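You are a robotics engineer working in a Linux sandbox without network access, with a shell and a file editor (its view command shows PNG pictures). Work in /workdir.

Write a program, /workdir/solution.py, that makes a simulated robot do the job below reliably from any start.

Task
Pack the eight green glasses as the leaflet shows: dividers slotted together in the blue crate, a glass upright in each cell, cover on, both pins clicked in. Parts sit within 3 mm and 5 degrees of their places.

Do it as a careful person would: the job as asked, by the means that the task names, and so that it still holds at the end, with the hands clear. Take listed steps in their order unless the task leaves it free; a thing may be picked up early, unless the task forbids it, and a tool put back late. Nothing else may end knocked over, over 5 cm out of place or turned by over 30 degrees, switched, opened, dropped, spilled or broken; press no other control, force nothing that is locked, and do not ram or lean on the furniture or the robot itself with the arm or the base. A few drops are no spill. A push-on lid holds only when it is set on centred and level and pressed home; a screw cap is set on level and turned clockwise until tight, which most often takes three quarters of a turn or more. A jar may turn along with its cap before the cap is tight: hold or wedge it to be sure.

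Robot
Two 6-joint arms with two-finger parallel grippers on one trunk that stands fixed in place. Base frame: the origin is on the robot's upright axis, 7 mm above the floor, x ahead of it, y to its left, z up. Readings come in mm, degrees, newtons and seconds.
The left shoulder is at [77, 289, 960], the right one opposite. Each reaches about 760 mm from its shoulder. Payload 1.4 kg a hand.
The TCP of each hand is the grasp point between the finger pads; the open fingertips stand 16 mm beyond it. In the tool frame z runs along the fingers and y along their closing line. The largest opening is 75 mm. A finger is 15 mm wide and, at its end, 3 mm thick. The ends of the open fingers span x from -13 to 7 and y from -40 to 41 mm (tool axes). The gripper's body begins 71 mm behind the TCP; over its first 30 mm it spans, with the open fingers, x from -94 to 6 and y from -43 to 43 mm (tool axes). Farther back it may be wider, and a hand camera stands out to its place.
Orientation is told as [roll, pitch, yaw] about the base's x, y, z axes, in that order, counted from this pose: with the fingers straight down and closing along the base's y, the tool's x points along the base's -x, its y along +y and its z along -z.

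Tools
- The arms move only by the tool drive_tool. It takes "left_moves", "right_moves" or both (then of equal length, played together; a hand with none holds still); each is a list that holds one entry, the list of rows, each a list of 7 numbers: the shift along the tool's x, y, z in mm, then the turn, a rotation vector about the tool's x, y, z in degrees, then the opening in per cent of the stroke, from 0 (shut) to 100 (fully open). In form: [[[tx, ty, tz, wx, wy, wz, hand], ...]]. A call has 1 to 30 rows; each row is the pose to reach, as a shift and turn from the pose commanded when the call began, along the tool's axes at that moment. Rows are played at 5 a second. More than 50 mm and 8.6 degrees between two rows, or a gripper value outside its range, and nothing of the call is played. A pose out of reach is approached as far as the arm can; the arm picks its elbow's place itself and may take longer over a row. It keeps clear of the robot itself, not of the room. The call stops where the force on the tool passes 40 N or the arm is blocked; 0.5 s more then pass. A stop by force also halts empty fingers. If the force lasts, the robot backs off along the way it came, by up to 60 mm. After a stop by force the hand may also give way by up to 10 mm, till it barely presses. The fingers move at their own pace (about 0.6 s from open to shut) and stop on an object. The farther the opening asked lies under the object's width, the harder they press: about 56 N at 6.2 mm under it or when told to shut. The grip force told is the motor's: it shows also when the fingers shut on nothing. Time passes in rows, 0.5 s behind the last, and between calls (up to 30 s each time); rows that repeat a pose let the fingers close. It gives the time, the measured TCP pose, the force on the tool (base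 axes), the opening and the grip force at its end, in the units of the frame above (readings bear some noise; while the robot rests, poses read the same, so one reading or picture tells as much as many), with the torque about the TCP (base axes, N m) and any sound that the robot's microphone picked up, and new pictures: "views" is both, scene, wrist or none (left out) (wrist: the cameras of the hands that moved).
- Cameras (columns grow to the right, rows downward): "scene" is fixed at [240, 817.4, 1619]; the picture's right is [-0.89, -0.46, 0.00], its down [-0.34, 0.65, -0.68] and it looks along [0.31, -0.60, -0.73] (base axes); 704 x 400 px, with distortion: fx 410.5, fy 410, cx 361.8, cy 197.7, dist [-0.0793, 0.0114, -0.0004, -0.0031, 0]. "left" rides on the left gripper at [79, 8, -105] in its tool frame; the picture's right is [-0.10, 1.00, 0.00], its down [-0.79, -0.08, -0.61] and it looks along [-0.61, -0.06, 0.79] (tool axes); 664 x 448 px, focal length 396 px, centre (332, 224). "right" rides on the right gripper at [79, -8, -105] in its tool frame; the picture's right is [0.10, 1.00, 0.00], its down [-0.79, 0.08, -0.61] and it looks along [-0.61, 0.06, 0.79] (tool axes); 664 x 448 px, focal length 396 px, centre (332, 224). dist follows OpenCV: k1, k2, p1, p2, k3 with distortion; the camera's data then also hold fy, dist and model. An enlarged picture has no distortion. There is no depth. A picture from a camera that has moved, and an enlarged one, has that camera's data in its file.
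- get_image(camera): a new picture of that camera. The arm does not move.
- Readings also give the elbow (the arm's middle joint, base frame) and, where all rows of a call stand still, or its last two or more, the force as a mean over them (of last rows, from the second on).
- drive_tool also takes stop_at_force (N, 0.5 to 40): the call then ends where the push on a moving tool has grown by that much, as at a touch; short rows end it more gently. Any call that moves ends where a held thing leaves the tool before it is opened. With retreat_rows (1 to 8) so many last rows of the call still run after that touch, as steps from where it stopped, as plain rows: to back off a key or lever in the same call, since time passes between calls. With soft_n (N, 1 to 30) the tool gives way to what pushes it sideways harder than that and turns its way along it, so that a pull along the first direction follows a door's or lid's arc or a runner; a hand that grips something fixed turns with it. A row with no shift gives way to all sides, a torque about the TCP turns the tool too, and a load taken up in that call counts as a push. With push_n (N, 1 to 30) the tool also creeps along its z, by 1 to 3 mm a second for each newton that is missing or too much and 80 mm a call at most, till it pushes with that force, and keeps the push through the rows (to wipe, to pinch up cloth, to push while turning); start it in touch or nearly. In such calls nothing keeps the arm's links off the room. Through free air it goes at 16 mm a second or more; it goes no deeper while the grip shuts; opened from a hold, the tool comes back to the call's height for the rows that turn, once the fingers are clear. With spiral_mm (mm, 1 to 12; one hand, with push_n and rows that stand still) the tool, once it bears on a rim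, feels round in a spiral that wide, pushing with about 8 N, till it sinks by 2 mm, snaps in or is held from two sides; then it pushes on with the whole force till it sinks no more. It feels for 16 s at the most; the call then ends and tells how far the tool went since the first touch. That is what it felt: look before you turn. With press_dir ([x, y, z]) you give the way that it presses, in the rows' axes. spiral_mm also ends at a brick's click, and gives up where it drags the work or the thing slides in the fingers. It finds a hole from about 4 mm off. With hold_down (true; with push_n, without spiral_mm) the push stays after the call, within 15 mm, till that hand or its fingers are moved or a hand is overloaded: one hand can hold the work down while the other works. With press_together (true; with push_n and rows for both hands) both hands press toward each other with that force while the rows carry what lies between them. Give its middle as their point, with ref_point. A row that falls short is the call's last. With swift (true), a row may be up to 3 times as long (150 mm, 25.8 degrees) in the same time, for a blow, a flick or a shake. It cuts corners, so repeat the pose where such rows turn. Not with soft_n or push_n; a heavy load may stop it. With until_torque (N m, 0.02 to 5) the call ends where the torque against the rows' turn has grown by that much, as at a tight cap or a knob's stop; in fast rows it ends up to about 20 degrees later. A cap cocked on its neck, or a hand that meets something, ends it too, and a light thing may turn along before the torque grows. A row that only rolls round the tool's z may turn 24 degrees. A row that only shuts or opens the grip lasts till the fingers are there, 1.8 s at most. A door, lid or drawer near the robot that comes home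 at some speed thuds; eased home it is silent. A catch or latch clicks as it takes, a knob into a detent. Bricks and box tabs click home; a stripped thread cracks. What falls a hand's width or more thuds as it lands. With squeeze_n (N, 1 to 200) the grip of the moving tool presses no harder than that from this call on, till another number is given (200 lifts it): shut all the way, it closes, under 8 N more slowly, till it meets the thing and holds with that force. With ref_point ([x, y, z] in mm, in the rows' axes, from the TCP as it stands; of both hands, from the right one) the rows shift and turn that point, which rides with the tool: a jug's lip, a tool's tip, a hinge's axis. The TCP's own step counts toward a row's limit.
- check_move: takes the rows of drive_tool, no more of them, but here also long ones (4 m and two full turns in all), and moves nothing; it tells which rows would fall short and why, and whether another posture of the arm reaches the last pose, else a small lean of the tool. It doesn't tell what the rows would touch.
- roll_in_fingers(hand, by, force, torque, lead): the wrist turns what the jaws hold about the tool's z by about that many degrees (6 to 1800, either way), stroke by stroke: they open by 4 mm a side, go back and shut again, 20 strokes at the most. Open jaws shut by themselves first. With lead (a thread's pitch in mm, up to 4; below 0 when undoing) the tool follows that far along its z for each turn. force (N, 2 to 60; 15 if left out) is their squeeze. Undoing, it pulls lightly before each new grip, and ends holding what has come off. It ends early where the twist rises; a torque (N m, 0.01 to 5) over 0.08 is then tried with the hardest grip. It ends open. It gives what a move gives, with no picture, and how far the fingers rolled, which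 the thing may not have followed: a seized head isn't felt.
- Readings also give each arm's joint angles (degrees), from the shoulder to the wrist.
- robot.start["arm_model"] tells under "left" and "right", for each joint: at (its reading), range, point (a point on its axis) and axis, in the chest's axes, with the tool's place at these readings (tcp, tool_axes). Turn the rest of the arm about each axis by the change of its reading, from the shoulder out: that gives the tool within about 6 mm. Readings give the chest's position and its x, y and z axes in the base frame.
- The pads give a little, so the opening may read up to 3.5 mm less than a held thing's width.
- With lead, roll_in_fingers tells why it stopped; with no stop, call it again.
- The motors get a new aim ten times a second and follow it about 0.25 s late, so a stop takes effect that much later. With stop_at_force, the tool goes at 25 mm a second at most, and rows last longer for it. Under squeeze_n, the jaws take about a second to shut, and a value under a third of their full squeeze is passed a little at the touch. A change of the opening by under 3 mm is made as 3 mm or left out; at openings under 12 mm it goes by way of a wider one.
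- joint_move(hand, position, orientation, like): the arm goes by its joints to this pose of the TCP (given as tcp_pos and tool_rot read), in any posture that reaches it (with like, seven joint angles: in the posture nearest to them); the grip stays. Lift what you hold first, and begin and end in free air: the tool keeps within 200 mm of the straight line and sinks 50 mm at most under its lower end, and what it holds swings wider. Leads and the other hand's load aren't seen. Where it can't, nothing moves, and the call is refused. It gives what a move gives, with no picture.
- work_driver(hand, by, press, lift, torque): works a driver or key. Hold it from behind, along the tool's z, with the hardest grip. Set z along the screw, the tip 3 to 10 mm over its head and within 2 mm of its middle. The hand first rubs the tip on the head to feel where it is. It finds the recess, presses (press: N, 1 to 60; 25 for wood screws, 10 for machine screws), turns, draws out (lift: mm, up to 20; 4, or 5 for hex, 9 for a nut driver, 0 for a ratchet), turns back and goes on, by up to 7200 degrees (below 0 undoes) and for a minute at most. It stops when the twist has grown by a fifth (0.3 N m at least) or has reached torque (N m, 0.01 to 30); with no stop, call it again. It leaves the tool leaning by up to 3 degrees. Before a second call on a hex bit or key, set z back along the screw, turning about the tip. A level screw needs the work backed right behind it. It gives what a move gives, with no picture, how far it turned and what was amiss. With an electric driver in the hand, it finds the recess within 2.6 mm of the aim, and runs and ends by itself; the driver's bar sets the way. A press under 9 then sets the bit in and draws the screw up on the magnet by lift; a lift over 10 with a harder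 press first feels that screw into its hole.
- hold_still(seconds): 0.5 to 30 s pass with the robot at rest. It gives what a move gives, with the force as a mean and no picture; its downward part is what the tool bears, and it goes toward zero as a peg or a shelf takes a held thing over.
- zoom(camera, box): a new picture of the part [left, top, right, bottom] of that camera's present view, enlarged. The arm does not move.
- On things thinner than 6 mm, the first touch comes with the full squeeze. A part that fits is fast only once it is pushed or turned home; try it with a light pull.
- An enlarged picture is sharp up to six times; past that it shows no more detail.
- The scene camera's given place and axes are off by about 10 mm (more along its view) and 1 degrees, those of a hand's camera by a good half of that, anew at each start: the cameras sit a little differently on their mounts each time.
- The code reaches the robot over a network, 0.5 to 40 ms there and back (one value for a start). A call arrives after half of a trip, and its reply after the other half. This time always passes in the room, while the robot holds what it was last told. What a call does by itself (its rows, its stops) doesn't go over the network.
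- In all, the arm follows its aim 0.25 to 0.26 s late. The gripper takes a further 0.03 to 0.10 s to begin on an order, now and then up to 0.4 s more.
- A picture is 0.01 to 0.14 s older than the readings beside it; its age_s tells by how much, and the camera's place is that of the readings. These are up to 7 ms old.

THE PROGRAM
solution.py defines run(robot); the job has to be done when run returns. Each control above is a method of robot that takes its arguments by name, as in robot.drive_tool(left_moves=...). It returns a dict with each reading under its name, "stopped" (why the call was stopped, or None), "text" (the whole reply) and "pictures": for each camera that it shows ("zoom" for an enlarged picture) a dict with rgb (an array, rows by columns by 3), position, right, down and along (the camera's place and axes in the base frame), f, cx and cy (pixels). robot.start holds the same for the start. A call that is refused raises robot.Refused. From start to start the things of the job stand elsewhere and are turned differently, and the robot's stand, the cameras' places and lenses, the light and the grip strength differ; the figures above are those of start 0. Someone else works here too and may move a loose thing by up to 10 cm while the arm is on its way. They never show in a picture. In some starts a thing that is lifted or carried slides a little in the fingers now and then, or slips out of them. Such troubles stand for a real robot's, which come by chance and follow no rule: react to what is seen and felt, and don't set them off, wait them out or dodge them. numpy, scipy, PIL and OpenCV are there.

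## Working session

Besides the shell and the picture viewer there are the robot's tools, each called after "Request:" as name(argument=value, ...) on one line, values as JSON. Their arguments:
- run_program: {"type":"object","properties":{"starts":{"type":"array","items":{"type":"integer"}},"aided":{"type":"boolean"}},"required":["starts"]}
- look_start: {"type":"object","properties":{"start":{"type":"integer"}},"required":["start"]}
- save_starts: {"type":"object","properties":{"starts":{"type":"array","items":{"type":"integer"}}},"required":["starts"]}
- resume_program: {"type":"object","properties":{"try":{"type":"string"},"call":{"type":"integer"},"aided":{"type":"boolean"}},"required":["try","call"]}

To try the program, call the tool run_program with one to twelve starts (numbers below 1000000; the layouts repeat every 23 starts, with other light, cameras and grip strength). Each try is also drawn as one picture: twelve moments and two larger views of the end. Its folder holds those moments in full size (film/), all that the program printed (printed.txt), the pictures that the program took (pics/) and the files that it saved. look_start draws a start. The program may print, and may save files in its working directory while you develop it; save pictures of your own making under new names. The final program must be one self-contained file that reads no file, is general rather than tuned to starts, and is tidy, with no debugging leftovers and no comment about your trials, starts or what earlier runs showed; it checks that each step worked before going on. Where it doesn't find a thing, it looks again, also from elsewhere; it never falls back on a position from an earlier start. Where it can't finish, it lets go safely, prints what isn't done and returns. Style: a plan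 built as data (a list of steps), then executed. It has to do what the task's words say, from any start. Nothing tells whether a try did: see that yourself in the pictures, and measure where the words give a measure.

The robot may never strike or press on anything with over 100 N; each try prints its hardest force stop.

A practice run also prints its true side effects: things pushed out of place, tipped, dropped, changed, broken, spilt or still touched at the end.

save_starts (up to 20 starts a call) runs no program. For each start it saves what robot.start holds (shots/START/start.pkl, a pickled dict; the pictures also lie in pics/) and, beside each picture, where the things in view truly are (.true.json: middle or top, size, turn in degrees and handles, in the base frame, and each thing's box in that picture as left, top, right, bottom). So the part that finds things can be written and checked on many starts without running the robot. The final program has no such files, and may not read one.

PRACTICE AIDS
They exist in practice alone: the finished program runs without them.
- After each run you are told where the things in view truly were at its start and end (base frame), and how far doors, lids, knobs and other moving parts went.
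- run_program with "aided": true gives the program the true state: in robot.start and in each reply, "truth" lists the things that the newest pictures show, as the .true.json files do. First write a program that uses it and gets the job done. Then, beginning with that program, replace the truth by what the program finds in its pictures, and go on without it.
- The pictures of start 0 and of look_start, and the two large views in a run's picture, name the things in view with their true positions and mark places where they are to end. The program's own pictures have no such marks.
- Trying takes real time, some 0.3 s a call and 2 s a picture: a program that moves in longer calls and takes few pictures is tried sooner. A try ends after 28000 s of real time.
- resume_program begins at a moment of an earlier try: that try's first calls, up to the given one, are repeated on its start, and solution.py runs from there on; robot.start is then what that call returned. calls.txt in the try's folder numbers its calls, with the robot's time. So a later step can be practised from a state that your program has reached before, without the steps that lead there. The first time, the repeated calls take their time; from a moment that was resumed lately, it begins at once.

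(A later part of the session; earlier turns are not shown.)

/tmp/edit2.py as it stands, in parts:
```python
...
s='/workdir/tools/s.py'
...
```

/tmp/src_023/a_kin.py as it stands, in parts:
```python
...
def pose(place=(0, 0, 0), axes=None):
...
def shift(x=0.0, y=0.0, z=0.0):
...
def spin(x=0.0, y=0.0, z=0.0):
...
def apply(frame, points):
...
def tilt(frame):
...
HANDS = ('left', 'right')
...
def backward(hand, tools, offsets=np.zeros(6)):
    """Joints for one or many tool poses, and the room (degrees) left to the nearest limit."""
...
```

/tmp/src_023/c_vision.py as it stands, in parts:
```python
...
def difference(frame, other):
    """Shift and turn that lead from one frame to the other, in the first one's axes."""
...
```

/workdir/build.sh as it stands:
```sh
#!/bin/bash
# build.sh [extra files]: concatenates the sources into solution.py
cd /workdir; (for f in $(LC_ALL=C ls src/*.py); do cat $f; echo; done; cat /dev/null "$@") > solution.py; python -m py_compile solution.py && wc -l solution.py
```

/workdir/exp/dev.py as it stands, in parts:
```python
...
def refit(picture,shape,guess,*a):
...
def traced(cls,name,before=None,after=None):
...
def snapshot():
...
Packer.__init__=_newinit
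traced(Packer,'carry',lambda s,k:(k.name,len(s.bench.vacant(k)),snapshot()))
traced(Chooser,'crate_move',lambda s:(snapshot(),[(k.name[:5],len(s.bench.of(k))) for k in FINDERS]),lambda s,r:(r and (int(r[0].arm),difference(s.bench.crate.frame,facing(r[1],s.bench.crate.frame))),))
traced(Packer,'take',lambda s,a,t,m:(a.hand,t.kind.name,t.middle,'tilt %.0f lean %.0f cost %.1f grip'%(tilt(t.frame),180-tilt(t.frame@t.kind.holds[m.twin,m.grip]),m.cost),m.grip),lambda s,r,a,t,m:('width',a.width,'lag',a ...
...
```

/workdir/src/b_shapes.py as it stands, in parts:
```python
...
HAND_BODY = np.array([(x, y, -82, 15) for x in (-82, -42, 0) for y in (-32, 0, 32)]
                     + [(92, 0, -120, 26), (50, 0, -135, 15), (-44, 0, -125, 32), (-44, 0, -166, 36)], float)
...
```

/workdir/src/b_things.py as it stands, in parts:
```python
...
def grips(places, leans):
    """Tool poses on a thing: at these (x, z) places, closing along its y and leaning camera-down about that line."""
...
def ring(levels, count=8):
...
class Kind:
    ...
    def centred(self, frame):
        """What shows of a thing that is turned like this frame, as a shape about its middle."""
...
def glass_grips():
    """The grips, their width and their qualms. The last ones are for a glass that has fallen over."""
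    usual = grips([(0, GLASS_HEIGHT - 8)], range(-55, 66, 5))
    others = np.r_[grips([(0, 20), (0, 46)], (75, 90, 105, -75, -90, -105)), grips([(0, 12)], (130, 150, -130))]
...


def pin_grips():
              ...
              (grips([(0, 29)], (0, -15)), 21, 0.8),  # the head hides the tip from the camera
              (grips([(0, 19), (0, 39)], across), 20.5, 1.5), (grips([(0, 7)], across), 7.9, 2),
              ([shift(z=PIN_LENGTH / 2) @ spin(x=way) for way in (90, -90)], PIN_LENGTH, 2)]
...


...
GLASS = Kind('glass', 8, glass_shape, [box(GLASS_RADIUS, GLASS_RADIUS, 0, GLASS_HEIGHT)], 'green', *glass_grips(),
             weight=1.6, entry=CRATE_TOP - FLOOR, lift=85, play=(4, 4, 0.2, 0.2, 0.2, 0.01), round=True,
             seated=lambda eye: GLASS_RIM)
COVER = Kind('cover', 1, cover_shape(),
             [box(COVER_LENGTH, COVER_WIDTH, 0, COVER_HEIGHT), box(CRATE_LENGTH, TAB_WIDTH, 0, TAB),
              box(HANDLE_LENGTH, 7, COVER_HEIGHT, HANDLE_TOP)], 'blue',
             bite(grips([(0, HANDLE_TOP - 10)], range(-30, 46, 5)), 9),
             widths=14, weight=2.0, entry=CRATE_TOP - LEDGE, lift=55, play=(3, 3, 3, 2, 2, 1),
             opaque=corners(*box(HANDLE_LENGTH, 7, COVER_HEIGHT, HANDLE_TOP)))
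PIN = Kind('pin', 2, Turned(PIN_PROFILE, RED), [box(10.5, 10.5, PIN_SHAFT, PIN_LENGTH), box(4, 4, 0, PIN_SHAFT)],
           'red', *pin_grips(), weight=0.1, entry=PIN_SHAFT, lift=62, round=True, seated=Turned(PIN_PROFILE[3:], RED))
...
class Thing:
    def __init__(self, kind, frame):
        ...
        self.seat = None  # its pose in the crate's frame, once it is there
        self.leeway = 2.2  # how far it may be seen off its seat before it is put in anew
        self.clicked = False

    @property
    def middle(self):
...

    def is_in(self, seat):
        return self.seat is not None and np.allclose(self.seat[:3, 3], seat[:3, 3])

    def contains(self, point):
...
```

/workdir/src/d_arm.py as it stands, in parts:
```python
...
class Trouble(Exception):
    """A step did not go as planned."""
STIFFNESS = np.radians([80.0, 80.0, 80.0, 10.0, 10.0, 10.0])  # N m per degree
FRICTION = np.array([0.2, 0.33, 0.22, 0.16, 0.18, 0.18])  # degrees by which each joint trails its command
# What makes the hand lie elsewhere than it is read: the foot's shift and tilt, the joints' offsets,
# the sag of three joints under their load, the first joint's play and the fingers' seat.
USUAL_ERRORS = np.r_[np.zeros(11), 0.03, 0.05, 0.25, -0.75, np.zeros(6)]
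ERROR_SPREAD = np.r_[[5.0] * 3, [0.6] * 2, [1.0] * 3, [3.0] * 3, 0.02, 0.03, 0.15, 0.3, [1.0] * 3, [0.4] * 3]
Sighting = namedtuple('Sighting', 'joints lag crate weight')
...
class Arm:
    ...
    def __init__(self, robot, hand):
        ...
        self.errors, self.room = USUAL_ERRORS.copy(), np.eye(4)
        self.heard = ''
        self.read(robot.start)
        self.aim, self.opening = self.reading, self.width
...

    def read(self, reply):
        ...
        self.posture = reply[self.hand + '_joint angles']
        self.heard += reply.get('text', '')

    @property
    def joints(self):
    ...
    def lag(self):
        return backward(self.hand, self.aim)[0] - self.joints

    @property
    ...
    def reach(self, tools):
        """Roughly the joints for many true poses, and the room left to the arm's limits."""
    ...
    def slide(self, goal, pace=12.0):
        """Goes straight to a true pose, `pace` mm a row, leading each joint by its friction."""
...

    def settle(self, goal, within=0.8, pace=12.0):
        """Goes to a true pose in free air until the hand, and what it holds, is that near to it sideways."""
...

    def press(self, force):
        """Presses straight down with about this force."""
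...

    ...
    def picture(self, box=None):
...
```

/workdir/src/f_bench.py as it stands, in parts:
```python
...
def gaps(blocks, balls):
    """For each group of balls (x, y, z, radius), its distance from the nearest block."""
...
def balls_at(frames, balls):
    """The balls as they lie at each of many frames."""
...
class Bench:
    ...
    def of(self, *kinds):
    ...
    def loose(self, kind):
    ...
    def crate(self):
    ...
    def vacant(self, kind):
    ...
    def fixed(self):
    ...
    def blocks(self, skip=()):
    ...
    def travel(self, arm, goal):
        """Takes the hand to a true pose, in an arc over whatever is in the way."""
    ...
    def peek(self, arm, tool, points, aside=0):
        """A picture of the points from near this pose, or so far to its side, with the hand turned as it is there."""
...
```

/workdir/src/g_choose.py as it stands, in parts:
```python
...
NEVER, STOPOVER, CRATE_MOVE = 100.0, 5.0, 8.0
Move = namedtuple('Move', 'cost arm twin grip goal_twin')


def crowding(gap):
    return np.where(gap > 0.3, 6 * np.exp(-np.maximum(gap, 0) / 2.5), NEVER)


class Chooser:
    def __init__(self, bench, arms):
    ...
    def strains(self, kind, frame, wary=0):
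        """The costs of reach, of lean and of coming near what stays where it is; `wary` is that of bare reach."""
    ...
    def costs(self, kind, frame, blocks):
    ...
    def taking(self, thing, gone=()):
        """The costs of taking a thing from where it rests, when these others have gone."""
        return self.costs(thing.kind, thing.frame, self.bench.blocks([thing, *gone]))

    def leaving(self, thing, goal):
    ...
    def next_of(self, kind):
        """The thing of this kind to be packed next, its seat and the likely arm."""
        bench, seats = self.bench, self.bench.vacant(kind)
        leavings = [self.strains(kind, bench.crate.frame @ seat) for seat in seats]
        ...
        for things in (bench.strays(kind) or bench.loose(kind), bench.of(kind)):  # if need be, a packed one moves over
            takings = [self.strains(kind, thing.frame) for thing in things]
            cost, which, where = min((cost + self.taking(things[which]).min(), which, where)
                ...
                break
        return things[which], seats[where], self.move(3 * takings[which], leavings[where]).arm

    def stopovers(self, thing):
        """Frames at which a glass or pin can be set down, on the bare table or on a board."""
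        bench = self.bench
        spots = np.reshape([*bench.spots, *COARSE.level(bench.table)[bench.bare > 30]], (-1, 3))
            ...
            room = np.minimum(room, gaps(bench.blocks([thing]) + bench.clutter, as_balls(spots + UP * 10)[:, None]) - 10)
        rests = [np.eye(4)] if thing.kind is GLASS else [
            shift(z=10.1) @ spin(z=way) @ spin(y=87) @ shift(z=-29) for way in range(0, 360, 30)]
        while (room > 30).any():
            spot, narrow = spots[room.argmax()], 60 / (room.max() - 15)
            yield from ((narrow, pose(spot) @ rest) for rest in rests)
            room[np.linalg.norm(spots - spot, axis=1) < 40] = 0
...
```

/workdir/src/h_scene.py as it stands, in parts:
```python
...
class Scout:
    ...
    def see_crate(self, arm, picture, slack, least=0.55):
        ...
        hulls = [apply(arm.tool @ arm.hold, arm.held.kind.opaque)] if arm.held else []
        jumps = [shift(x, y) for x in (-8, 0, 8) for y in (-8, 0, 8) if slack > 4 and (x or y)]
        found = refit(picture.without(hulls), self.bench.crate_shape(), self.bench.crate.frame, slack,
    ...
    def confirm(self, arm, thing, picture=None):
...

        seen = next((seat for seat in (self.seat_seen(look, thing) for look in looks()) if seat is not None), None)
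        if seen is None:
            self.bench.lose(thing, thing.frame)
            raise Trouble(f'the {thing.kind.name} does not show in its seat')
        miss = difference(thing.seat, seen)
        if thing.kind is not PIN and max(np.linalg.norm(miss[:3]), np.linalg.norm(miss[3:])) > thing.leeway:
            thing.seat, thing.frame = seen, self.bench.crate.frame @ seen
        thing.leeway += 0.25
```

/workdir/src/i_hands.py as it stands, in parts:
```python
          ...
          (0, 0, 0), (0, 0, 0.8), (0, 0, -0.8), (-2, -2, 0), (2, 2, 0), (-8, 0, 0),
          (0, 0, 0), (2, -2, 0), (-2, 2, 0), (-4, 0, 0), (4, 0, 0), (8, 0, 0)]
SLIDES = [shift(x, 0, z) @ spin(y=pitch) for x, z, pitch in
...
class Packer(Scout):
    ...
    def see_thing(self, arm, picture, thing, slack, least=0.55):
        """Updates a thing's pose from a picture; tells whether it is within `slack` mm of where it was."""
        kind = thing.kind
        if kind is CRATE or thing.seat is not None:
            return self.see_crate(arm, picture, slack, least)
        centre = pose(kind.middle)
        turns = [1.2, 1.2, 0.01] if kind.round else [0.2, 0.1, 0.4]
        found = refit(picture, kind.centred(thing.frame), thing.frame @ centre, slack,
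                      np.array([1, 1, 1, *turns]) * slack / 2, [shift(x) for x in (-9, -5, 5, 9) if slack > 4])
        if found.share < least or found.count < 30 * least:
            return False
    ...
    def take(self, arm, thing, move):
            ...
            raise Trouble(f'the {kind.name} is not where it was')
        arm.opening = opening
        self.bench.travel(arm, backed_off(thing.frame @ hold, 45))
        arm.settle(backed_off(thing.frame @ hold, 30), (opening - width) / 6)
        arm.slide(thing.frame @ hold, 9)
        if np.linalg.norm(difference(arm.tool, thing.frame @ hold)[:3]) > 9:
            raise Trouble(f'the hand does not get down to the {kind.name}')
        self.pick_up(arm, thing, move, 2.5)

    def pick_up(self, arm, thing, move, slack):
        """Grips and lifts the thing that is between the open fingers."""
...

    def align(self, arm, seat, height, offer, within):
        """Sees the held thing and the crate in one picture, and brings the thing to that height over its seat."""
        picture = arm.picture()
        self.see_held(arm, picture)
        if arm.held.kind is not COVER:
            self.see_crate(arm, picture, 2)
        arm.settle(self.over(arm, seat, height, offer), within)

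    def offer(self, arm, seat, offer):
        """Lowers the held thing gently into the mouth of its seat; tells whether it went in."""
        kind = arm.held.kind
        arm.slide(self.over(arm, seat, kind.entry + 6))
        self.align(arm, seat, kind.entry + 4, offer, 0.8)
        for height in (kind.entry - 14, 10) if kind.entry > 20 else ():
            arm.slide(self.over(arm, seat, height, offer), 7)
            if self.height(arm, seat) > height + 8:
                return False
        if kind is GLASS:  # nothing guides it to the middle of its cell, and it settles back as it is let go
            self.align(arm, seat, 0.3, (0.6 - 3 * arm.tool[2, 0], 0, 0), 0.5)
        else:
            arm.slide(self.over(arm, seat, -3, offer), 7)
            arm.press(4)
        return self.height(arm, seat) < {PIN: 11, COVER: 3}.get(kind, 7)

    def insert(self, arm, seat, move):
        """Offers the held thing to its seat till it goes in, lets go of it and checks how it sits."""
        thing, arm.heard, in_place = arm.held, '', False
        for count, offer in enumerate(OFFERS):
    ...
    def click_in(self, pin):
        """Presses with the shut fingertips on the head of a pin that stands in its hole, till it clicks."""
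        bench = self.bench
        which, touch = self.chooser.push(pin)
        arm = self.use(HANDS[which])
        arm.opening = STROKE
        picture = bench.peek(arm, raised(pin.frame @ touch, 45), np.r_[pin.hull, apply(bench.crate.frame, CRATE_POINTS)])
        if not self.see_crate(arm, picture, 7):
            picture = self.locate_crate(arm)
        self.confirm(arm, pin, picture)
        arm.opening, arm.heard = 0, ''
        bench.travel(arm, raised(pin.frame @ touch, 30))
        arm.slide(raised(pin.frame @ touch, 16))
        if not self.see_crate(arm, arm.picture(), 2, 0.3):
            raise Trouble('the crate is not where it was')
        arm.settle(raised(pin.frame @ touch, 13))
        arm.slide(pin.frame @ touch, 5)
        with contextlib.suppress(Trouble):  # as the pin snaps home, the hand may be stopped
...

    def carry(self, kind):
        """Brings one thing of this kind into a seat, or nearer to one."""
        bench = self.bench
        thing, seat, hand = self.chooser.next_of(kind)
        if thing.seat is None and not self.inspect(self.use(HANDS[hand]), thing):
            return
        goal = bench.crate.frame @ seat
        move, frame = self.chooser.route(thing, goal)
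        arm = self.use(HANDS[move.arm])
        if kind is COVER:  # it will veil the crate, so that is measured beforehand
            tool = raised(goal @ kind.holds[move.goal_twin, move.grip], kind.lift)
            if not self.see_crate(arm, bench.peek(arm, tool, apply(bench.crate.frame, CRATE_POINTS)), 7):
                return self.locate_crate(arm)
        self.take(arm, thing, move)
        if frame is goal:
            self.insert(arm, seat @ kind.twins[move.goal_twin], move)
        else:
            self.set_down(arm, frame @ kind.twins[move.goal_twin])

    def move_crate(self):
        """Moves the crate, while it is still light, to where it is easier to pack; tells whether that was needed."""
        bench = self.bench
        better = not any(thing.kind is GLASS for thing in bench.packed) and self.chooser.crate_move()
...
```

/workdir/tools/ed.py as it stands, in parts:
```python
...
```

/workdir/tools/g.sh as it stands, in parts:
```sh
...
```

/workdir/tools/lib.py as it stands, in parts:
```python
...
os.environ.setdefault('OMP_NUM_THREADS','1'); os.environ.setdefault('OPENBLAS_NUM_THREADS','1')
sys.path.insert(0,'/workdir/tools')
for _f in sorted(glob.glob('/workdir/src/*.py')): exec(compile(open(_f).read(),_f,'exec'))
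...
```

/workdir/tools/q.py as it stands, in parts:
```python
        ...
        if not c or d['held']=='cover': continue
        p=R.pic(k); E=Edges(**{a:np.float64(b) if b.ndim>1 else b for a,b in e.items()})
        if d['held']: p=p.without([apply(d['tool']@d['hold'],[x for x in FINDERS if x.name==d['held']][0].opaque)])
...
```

```bash
cd /workdir && rm -rf /tmp/src_025 && cp -r src /tmp/src_025 && cat > /tmp/e.py <<'E'
import sys; sys.path.insert(0,'/workdir/tools')
from ed import *
# backlash
sub('d_arm',"FRICTION = np.array([0.2, 0.33,","FRICTION = np.array([0.24, 0.33,")
sub('d_arm',"0.03, 0.05, 0.25, -0.75, np.zeros(6)]","0.03, 0.05, 0.25, -1.0, np.zeros(6)]")
sub('d_arm',"# What makes the hand lie","PLAY = 0.14  # degrees to either side by which the first joint's motor turns before the arm follows\n# What makes the hand lie")
sub('d_arm',"0.02, 0.03, 0.15, 0.3, [1.0]","0.02, 0.03, 0.15, 0.25, [1.0]")
sub('d_arm',"        self.heard = ''\n        self.read(robot.start)","        self.heard, self.bearing = '', 0.0\n        self.read(robot.start)")
sub('d_arm',"        self.heard += reply.get('text', '')\n","        self.heard += reply.get('text', '')\n        self.bearing = np.clip(self.bearing, self.joints[0] - PLAY, self.joints[0] + PLAY)\n")
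sub('d_arm',"        return backward(self.hand, self.aim)[0] - self.joints\n",'''        """How far the first joint trails its motor, and the other motors their commands."""
        joints = self.joints
        return np.r_[joints[0] - self.bearing, backward(self.hand, self.aim)[0][1:] - joints[1:]]
''')
between('d_arm',"    def settle(","    def press(",'''    def misses(self, goal):
        """How far the hand, or each point of what it holds, is from where it would be at this pose."""
        points = apply(self.hold, self.held.kind.hull) if self.held else [(0, 0, 10)]
        return apply(goal, points) - apply(self.tool, points)

    def near(self, goal, within):
        misses = self.misses(goal)
        return np.hypot(*misses.T[:2]).max() < within and abs(misses[:, 2].mean()) < 1.5 * within

    def settle(self, goal, within=0.8, pace=12.0):
        """Goes to a true pose in free air until it is that near to it."""
        extra = np.zeros(3)
        for attempt in range(7):
            if self.near(goal, within + 0.08 * attempt):
                break
            extra += 0.4 * np.clip(self.misses(goal).mean(0), -3, 3) * (attempt > 0)
            self.slide(pose(extra) @ goal, pace)

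    def home_in(self, see_goal, within):
        """Looks and corrects until a picture shows the hand at the goal that `see_goal` finds in it."""
        for attempt in range(4):
            goal = see_goal(self.picture())
            if self.near(goal, within * (1.2 + 0.3 * attempt)):
                break
            self.settle(goal, within)
            if not self.near(goal, within + 2):  # something is in the way
                break

''')
sub('h_scene',"jumps = [shift(x, y) for x in (-8, 0, 8) for y in (-8, 0, 8) if slack > 4 and (x or y)]","jumps = [pose(spot) for spot in ring([(0, min(2 * slack, 9))]) if slack > 1]")
sub('i_hands',"""                      np.array([1, 1, 1, *turns]) * slack / 2, [shift(x) for x in (-9, -5, 5, 9) if slack > 4])
""","""                      np.array([1, 1, 1, *turns]) * slack / 2, jumps, 0.06 if slack > 4 else 0.2)
""")
sub('i_hands',"""        found = refit(picture, kind.centred(thing.frame)""","""        jumps = [shift(x) for x in (-9, -5, 5, 9)] if slack > 4 else \\
            [pose(spot @ thing.frame[:3, :3]) for spot in ring([(0, 4)])]
        found = refit(picture, kind.centred(thing.frame)""")
sub('i_hands',"""        kind = thing.kind
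        hold, grip, width = kind.holds[move.twin, move.grip], kind.grips[move.grip], kind.widths[move.grip]
        if not self.see_thing(arm, arm.picture(), thing, slack, 0.3):
            raise Trouble(f'the {kind.name} is not between the fingers')
        arm.settle(thing.frame @ hold, 1.2)
""","""        def see_grip(picture):
            if not self.see_thing(arm, picture, thing, slack, 0.3):
                raise Trouble(f'the {kind.name} is not between the fingers')
            return thing.frame @ kind.holds[move.twin, move.grip]

        kind = thing.kind
        grip, width = kind.grips[move.grip], kind.widths[move.grip]
        arm.home_in(see_grip, 1.2)
""")
between('i_hands',"    def align(","    def insert(",'''    def align(self, arm, seat, height, offer, within):
        """Sees the held thing and the crate in one picture, and brings the thing to that height over its seat."""
        def see_both(picture):
            self.see_held(arm, picture)
            if arm.held.kind is not COVER and not self.see_crate(arm, picture, 2, 0.4) and height > 1:
                raise Trouble('the crate is not where it was')
            return self.over(arm, seat, height, offer)

        arm.home_in(see_both, within)

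    def offer(self, arm, seat, offer):
        """Lowers the held thing gently into the mouth of its seat; tells whether it went in."""
        kind = arm.held.kind
        for height in (kind.entry + 6, kind.entry - 14, 10)[:3 if kind.entry > 20 else 1]:
            arm.slide(self.over(arm, seat, height, offer), 7)
            if self.height(arm, seat) > height + 8:
                return False
            if height > kind.entry:
                self.align(arm, seat, kind.entry + 4, offer, 1.5 if kind is GLASS else 0.8)
        if kind is GLASS:  # nothing guides it to the middle of its cell
            self.align(arm, seat, 0.8, (0.4, 0, 0), 0.6)
        else:
            arm.slide(self.over(arm, seat, -3, offer), 7)
            arm.press(4)
        return self.height(arm, seat) < {PIN: 11, COVER: 3}.get(kind, 7)

''')
sub('i_hands',"""        if not self.see_crate(arm, arm.picture(), 2, 0.3):
            raise Trouble('the crate is not where it was')
        arm.settle(raised(pin.frame @ touch, 13))
""","""        arm.home_in(see_head, 0.8)
""")
sub('i_hands',"""        bench = self.bench
        which, touch = self.chooser.push(pin)
""","""        def see_head(look):
            if not self.see_crate(arm, look, 2, 0.3):
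                raise Trouble('the crate is not where it was')
            return raised(pin.frame @ touch, 13)

        bench = self.bench
        which, touch = self.chooser.push(pin)
""")
sub('i_hands',"(-2, 2, 0), (-4, 0, 0), (4, 0, 0), (8, 0, 0)]","(-2, 2, 0), (0, -4.5, 0), (0, 4.5, 0), (8, 0, 0)]")
# strays
between('g_choose',"        bench, seats = self.bench, self.bench.vacant(kind)","            takings = [self.strains",'''        bench = self.bench
        strays = sorted(bench.strays(kind), key=lambda thing: -thing.middle[2])
        seats = [seat for seat in bench.vacant(kind)
                 if not any(other.contains(apply(bench.crate.frame @ seat, kind.middle)) for other in strays[1:])]
        leavings = [self.strains(kind, bench.crate.frame @ seat) for seat in seats]
        if not (strays or bench.loose(kind)):
            raise Trouble(f'no {kind.name} is to be seen')
        for things in (strays[:1] or bench.loose(kind), bench.of(kind)):  # if need be, a packed one moves over
''')
between('h_scene',"        seen = next((seat for seat in","        if seen is None:",'''        seen, amiss = None, False
        for look in looks():
            seen = self.seat_seen(look, thing)
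            if seen is not None:
                miss = np.linalg.norm(difference(thing.seat, seen).reshape(2, 3), axis=1).max()
                amiss = thing.kind is not PIN and miss > thing.leeway
                if look is not picture or not amiss:
                    break
''')
sub('h_scene',"""        miss = difference(thing.seat, seen)
        if thing.kind is not PIN and max(np.linalg.norm(miss[:3]), np.linalg.norm(miss[3:])) > thing.leeway:
""","""        if amiss:
""")
sub('h_scene',"thing.leeway += 0.25","thing.leeway += 0.2")
sub('b_things',"self.leeway = 2.2","self.leeway = 2.3")
E
python3 /tmp/e.py; cat > tools/q2.py <<'E'
from lib import *
R=Run('11'); J=state(R,575); B=J.bench; Ch=J.chooser
t=B.loose(GLASS)[0]; print(t.middle,tilt(t.frame),t.frame[:3,2],B.table)
T=Ch.taking(t); S=Ch.strains(GLASS,t.frame); print(T.min((1,2)),S.min((1,2)))
goal=B.crate.frame@B.vacant(GLASS)[0]; L=Ch.leaving(t,goal); print(goal[:3,3],L.min((1,2)))
tools=t.frame@GLASS.holds; q,room=J.arms['right'].reach(np.array([tools,shift(z=85)@tools])); room=room.min(0)
for tw,g in np.argwhere(room>1)[::4]:
    T_=tools[tw,g]; print(tw,g,'%.0f'%room[tw,g],T_[2,:3],[round(gaps([b],balls_at(T_[None],HAND_BODY))[0]) for b in B.fixed[1:3]],round(gaps(B.fixed[3:],balls_at(T_[None],HAND_BODY))[0]),end=' | ')
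mont([mapview(B,[R.pic(k) for k in range(22,35)]),draw(R.pic(144),[])],'view/a.png',2)
E
python3 tools/q2.py
```

```text
[ 724.64 -115.83  771.95] 15.11723955766197 [0.26 0.05 0.97] 735.7486915804521
[100.    7.1] [100.    7.1]
[432.85 157.75 739.8 ] [0.71 1.73]
15 26 18 [-0.97 -0.13 -0.23] [-27, 124] 53 | 16 25 11 [-0.87 -0.09 -0.49] [-24, 111] 64 | 16 33 32 [-1.   -0.09  0.01] [-20, 152] 72 | 17 31 15 [-0.87 -0.05 -0.5 ] [3, 112] 81 | 18 26 42 [-0.97 -0.   -0.26] [-32, 154] 111 | 18 33 30 [-1. -0. -0.] [-22, 164] 164 | 19 31 20 [-0.87  0.05 -0.5 ] [3, 121] 117 | 20 26 38 [-0.97  0.09 -0.25] [-30, 148] 164 | 20 33 30 [-1.    0.09  0.01] [-20, 164] 164 | 21 32 30 [-0.97  0.13 -0.23] [-40, 131] 164 | 22 32 16 [-0.97  0.17 -0.2 ] [-43, 119] 164 | 
```

View /workdir/view/a.png

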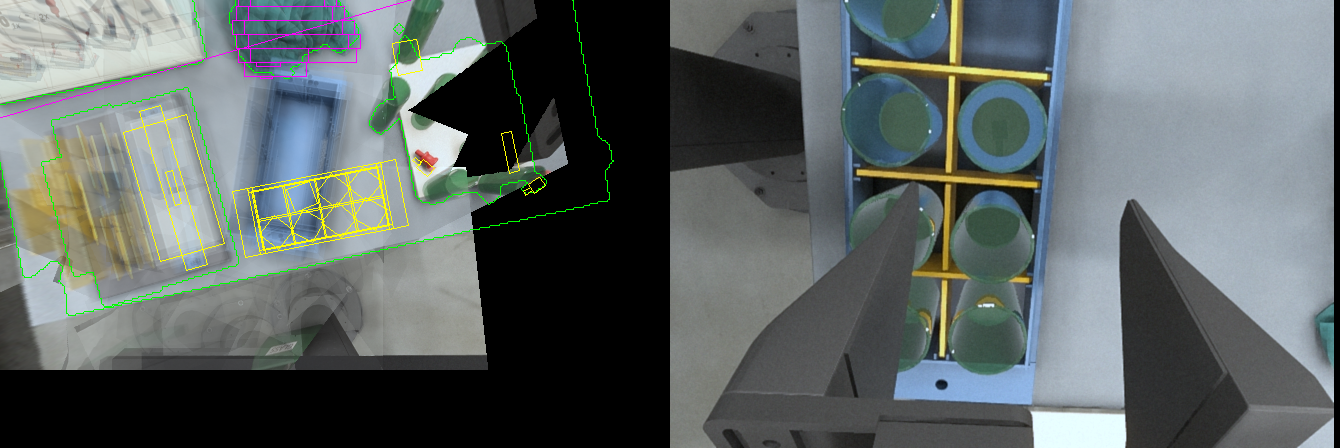

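```bash
cd /workdir && cat > tools/q2.py <<'E'
from lib import *
R=Run('11'); J=state(R,575); B=J.bench; Ch=J.chooser
t=B.loose(GLASS)[0]; T=Ch.taking(t)
print({int(g)*5-55:round(float(T[1,:,g].min()),1) for g in np.flatnonzero(T[1].min(0)<100)})
for narrow,f in list(Ch.stopovers(t))[:12]:
    L=Ch.leaving(t,f); g=np.flatnonzero(L[1].min(0)<100)*5-55; print(f[:3,3].round(),g.min(initial=99),g.max(initial=-99),end=' | ')
print()
for r in range(620,780,15):
    f=shift(60+r,-300,B.table); c=Ch.bench.clutter; B.clutter=[]; L=Ch.strains(GLASS,f); B.clutter=c
    print(r,{int(g)*5-55:round(float(L[1,:,g].min()),1) for g in np.flatnonzero(L[1].min(0)<100)})
E
python3 tools/q2.py
```

```text
{100: 7.1}
[576. 196. 736.] 99 -99 | [580. 140. 736.] 99 -99 | [584. 100. 736.] 99 -99 | [592.  56. 736.] 50 60 | [ 808. -368.  736.] 99 -99 | [ 768. -384.  736.] 99 -99 | [624.  28. 736.] 50 60 | [604. 228. 736.] 99 -99 | [ 692. -400.  736.] 45 60 | [ 588. -424.  736.] -55 60 | [ 628. -416.  736.] -55 60 | [ 548. -432.  736.] -55 60 | 
620 {40: 1.2, 45: 1.3, 50: 1.5, 55: 1.8, 60: 2.2}
635 {45: 1.4, 50: 1.6, 55: 1.8, 60: 2.2}
650 {45: 1.7, 50: 1.6, 55: 1.8, 60: 2.2}
665 {50: 1.8, 55: 1.9, 60: 2.2}
680 {55: 2.0, 60: 2.2}
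695 {60: 2.3}
710 {60: 3.4}
725 {}
740 {}
755 {}
770 {}
```

```bash
cd /workdir && cat > /tmp/e.py <<'E'
import sys; sys.path.insert(0,'/workdir/tools')
from ed import *
sub('b_things',"range(-55, 66, 5))","range(-55, 81, 5))")
between('g_choose',"        rests = [np.eye(4)]","        while (room > 30)","")
sub('g_choose',"yield from ((narrow, pose(spot) @ rest) for rest in rests)","yield from ((narrow + qualm, pose(spot) @ rest) for qualm, rest in RESTS[thing.kind])")
sub('g_choose',"""Move = namedtuple('Move', 'cost arm twin grip goal_twin')
""","""Move = namedtuple('Move', 'cost arm twin grip goal_twin')
WAYS = [spin(z=way) for way in range(0, 360, 30)]
RESTS = {  # how a thing can be set down for a while, each with its cost; a glass set down at a slant rights itself
    GLASS: [(0, np.eye(4))] + [(2, shift(z=5.6) @ way @ spin(y=15)) for way in WAYS]
    + [(9, shift(z=23.2) @ way @ spin(y=88) @ shift(z=-33)) for way in WAYS[::2]],
    PIN: [(0, shift(z=10.1) @ way @ spin(y=87) @ shift(z=-29)) for way in WAYS],
}
""")
E
python3 /tmp/e.py; cat > tools/q2.py <<'E'
from lib import *
R=Run('11'); J=state(R,575); B=J.bench; Ch=J.chooser
t=B.loose(GLASS)[0]; t0=time.time(); m,f=Ch.route(t,B.crate.frame@B.vacant(GLASS)[0]); print(m,f[:3,3],tilt(f),time.time()-t0)
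R=Run('0')
for n in (3288,3313,3340,3364):
    J=state(R,n); B=J.bench; Ch=J.chooser; t,seat,hand=Ch.next_of(PIN); goal=B.crate.frame@seat
    T=Ch.taking(t); L=Ch.leaving(t,goal); m,f=Ch.route(t,goal)
    print(n,t.middle,t.frame[:3,2],'seat',goal[:2,3],'T',T.min((1,2)),'L',L.min((1,2)),'direct %.1f'%Ch.move(T,L).cost,'->',f[:3,3],f[:3,2],'next',Ch.move(Ch.leaving(t,f),L)[:4])
track(R,'locking')
E
python3 tools/q2.py | sed 's/np.float64//g; s/np.int64//g' | cut -c1-260 | tail -n 40 | grep -v -E "^p(6[89]|70)"
```

```text
3313 [303.78 178.77 742.76] [0.5  0.86 0.04] seat [ 438.05 -113.41] T [0.31 0.46] L [100.     1.57] direct 100.3 -> [ 454.48 -462.92  742.46] [-0.5  -0.86  0.05] next ((4.203270720921227), (1), (0), (4))
3340 [ 441.02 -478.18  743.96] [-0.5  -0.87  0.06] seat [423.66 191.05] T [100.     0.29] L [  1.55 100.  ] direct 100.3 -> [ 464.05 -219.69  750.46] [-0.86  0.5   0.05] next ((4.000890120621774), (0), (18), (8))
3364 [ 444.53 -206.07  749.48] [-0.86  0.5   0.06] seat [423.66 191.05] T [1.3  0.18] L [  1.55 100.  ] direct 4.0 -> [423.66 191.05 757.81] [0.   0.01 1.  ] next ((3.1049167673189504), (0), (17), (18))
p0 c6 [([497.0, -341.0, 751.0], 116.0, 87), ([568.0, -346.0, 751.0], 95.0, 87)]
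p638 c3304 [([566.0, -345.0, 809.0], 70.0, 88)]
p639 c3306 [([309.0, 175.0, 810.0], 176.0, 85)]
p640 c3316 [([309.0, 175.0, 743.0], 167.0, 87)]
p643 c3329 [([310.0, 177.0, 808.0], 167.0, 87)]
p644 c3332 [([447.0, -480.0, 807.0], -7.0, 86)]
p645 c3342 [([443.0, -480.0, 743.0], -14.0, 87)]
p646 c3344 [([497.0, -341.0, 751.0], 116.0, 87), ([443.0, -480.0, 743.0], -14.0, 87)]
p648 c3355 [([497.0, -341.0, 751.0], 116.0, 87), ([441.0, -479.0, 803.0], -15.0, 87)]
p649 c3357 [([497.0, -341.0, 751.0], 116.0, 87), ([449.0, -212.0, 816.0], -109.0, 88)]
p650 c3368 [([497.0, -341.0, 751.0], 116.0, 87), ([448.0, -209.0, 751.0], -104.0, 87)]
p651 c3370 [([497.0, -341.0, 751.0], 116.0, 87), ([480.0, -261.0, 751.0], -43.0, 87)]
p656 c3392 [([497.0, -341.0, 751.0], 116.0, 87), ([480.0, -261.0, 811.0], -46.0, 87)]
p657 c3394 [([497.0, -341.0, 751.0], 116.0, 87), ([310.0, 175.0, 810.0], -32.0, 85)]
p658 c3405 [([311.0, 177.0, 743.0], -31.0, 87)]
p661 c3419 [([313.0, 179.0, 808.0], -33.0, 87)]
p662 c3422 [([448.0, -480.0, 807.0], 148.0, 86)]
p663 c3432 [([443.0, -480.0, 743.0], 149.0, 87)]
p664 c3434 [([497.0, -341.0, 751.0], 116.0, 87), ([443.0, -480.0, 743.0], 149.0, 87)]
p666 c3446 [([497.0, -341.0, 751.0], 116.0, 87), ([441.0, -480.0, 803.0], 151.0, 87)]
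p667 c3448 [([497.0, -341.0, 751.0], 116.0, 87), ([448.0, -212.0, 813.0], 60.0, 88)]
p668 c3459 [([497.0, -341.0, 751.0], 116.0, 87), ([446.0, -210.0, 751.0], 59.0, 87)]
p671 c3473 [([497.0, -341.0, 751.0], 116.0, 87), ([447.0, -208.0, 812.0], 60.0, 87)]
p672 c3475 [([497.0, -341.0, 751.0], 116.0, 87), ([426.0, 94.0, 887.0], 166.0, 5)]
p673 c3481 [([497.0, -341.0, 751.0], 116.0, 87), ([426.0, 191.0, 806.0], 166.0, 1)]
p674 c3492 [([497.0, -341.0, 751.0], 116.0, 87), ([428.0, 190.0, 789.0], 167.0, 3)]
p678 c3516 [([497.0, -341.0, 751.0], 116.0, 87), ([427.0, 190.0, 782.0], 167.0, 3)]
```

```bash
cd /workdir && cat > /tmp/e.py <<'E'
import sys; sys.path.insert(0,'/workdir/tools')
from ed import *
sub('g_choose',"""        return things[which], seats[where], self.move(3 * takings[which], leavings[where]).arm
""","""        return things[which], seats[where]

    def likely_hand(self, thing, goal):
        return HANDS[self.move(3 * self.strains(thing.kind, thing.frame), self.strains(thing.kind, goal)).arm]
""")
sub('g_choose',"packed next, its seat and the likely arm.","packed next, and its seat.")
between('i_hands',"    def carry(","    def move_crate(",'''    def carry(self, kind):
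        """Brings one thing of this kind into a seat, if need be by way of stopovers at which it is gripped anew."""
        bench = self.bench
        thing, seat = self.chooser.next_of(kind)
        for _ in range(4):
            goal = bench.crate.frame @ seat
            if thing.seat is None and not self.inspect(self.use(self.chooser.likely_hand(thing, goal)), thing):
                break
            move, frame = self.chooser.route(thing, goal)
            arm = self.use(HANDS[move.arm])
            if kind is COVER:  # it will veil the crate, so that is measured beforehand
                tool = raised(goal @ kind.holds[move.goal_twin, move.grip], kind.lift)
                if not self.see_crate(arm, bench.peek(arm, tool, apply(bench.crate.frame, CRATE_POINTS)), 7):
                    self.locate_crate(arm)
                    break
            self.take(arm, thing, move)
            if frame is goal:
                self.insert(arm, seat @ kind.twins[move.goal_twin], move)
                break
            self.set_down(arm, frame @ kind.twins[move.goal_twin])

''')
sub('/workdir/exp/dev.py',"traced(Packer,'carry',lambda s,k:(k.name,len(s.bench.vacant(k)),snapshot()))","traced(Packer,'carry',lambda s,k:(k.name,len(s.bench.vacant(k)),snapshot()))\ntraced(Chooser,'route',lambda s,t,g:(snapshot(),))")
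E
python3 /tmp/e.py; bash tools/g.sh 025_start0 3554 3625 "take ->|CARRY" | cut -c1-110; python3 tools/v.py -c 3 -s 0.7 0:682,684,693; python3 - <<'E'
import pickle
D=pickle.load(open('/workdir/runs/025_start0/dev.pkl','rb'))
print([(n+1,r.get('right_gripper_width'),r.get('right_ft_force',[0]*3)[2]) for n,(name,kw,r) in enumerate(D['calls']) if 3558<n<3572 and name=='drive_tool'])
E
```

```text
[3554 p682] TAKE right pin [ 493.1 -337.4 748.7] tilt 88 lean 2 cost 5.1 grip 33
[3556 p683] fit see_thing 0.90 101 [ 1.2 -0.1 2.5 0.3 0. -0. ]
[3563 p684] fit see_thing 0.30 19 [-0.1 0.8 -0. -0.1 0. -0. ]
the fingers missed the pin
[3575 p685] TAKE right pin [ 493.8 -339.8 749.2] tilt 87 lean 18 cost 5.2 grip 34
[3577 p686] fit see_thing 0.77 91 [-1.4 -1.5 4.2 0.7 1. 0. ]
[3583 p687] fit see_thing 0.69 38 [ 1.3 0.7 0.9 -2. -1.4 0. ]
the fingers missed the pin
[3595 p688] TAKE right pin [ 494.5 -338.2 748.6] tilt 88 lean 2 cost 4.9 grip 33
[3597 p689] fit see_thing 0.85 97 [ 1. -1.8 2. 0.6 -0.3 -0. ]
[3603 p690] fit see_thing 0.79 46 [ 0.5 0.2 0.2 1.5 -0.8 -0. ]
the fingers missed the pin
[3612 p691] TAKE right pin [ 506.8 -333.7 748.7] tilt 88 lean 2 cost 5.0 grip 39
[3614 p692] fit see_thing 0.87 98 [ 0.7 -2.6 1. 0.7 0.1 0. ]
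[3618 p693] fit see_thing 0.89 103 [ 0.6 1.1 -0.4 0.2 -0.3 0. ]
[3625 p694] fit see_held 0.90 72 [ 0.3 -0.3 -0.5 0.5 0.1 -0.3]
[3625 p694] see_held -> width 40.9 true-est [ 1.9 -2.6 -0.3] yaw 2.1 tilt 88/87.1
[3625 p694] SET_DOWN [ 465.1 -502.5 742.5]
[(3560, 17.4, 0.1), (3561, 17.4, -0.7), (3562, 17.6, 2.5), (3564, 17.2, 4.5), (3565, 17.2, 2.3), (3566, 17.2, 3.2), (3567, 17.2, 4.1), (3568, 17.2, 4.7), (3569, 17.2, 4.0), (3570, 17.2, 6.2), (3571, 17.0, 4.8), (3572, 23.0, 2.4)]
```

View /workdir/view/a.png

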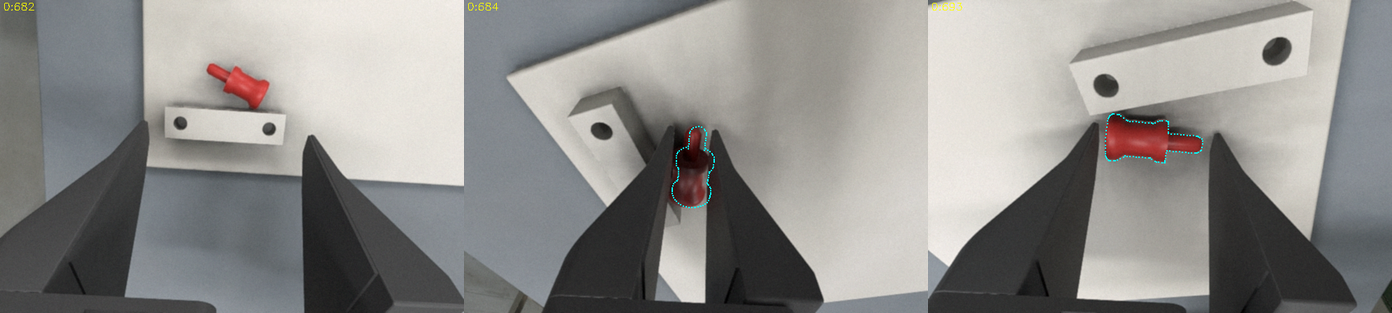

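```bash
cd /workdir && cat > /tmp/e.py <<'E'
import sys; sys.path.insert(0,'/workdir/tools')
from ed import *
sub('b_things',"(grips([(0, 7)], across), 7.9, 2)","(grips([(0, 7)], across[3:]), 7.9, 2)")
sub('b_things',"        self.clicked = False\n","        self.clicked = False\n        self.qualms = 0.0  # about the ways of taking it that have failed\n")
sub('b_things',"    def is_in(self, seat):",'''    def shun(self, hold):
        alike = np.linalg.norm((self.kind.holds - hold) * [1, 1, 1, 0.04], axis=(2, 3)) < 0.7
        self.qualms = self.qualms + 1.5 * alike

    def is_in(self, seat):''')
sub('g_choose',"return self.costs(thing.kind, thing.frame, self.bench.blocks([thing, *gone]))","return self.costs(thing.kind, thing.frame, self.bench.blocks([thing, *gone])) + thing.qualms")
sub('i_hands',"""        arm.opening = opening
        self.bench.travel(arm, backed_off(thing.frame @ hold, 45))
""","""        arm.opening = opening
        thing.shun(hold)  # until it has worked
        self.bench.travel(arm, backed_off(thing.frame @ hold, 45))
""")
sub('i_hands',"        self.pick_up(arm, thing, move, 2.5)\n","        self.pick_up(arm, thing, move, 2.5)\n        thing.qualms = 0.0\n")
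E
python3 /tmp/e.py; ./build.sh exp/dev.py
```

```text
2367 solution.py
```

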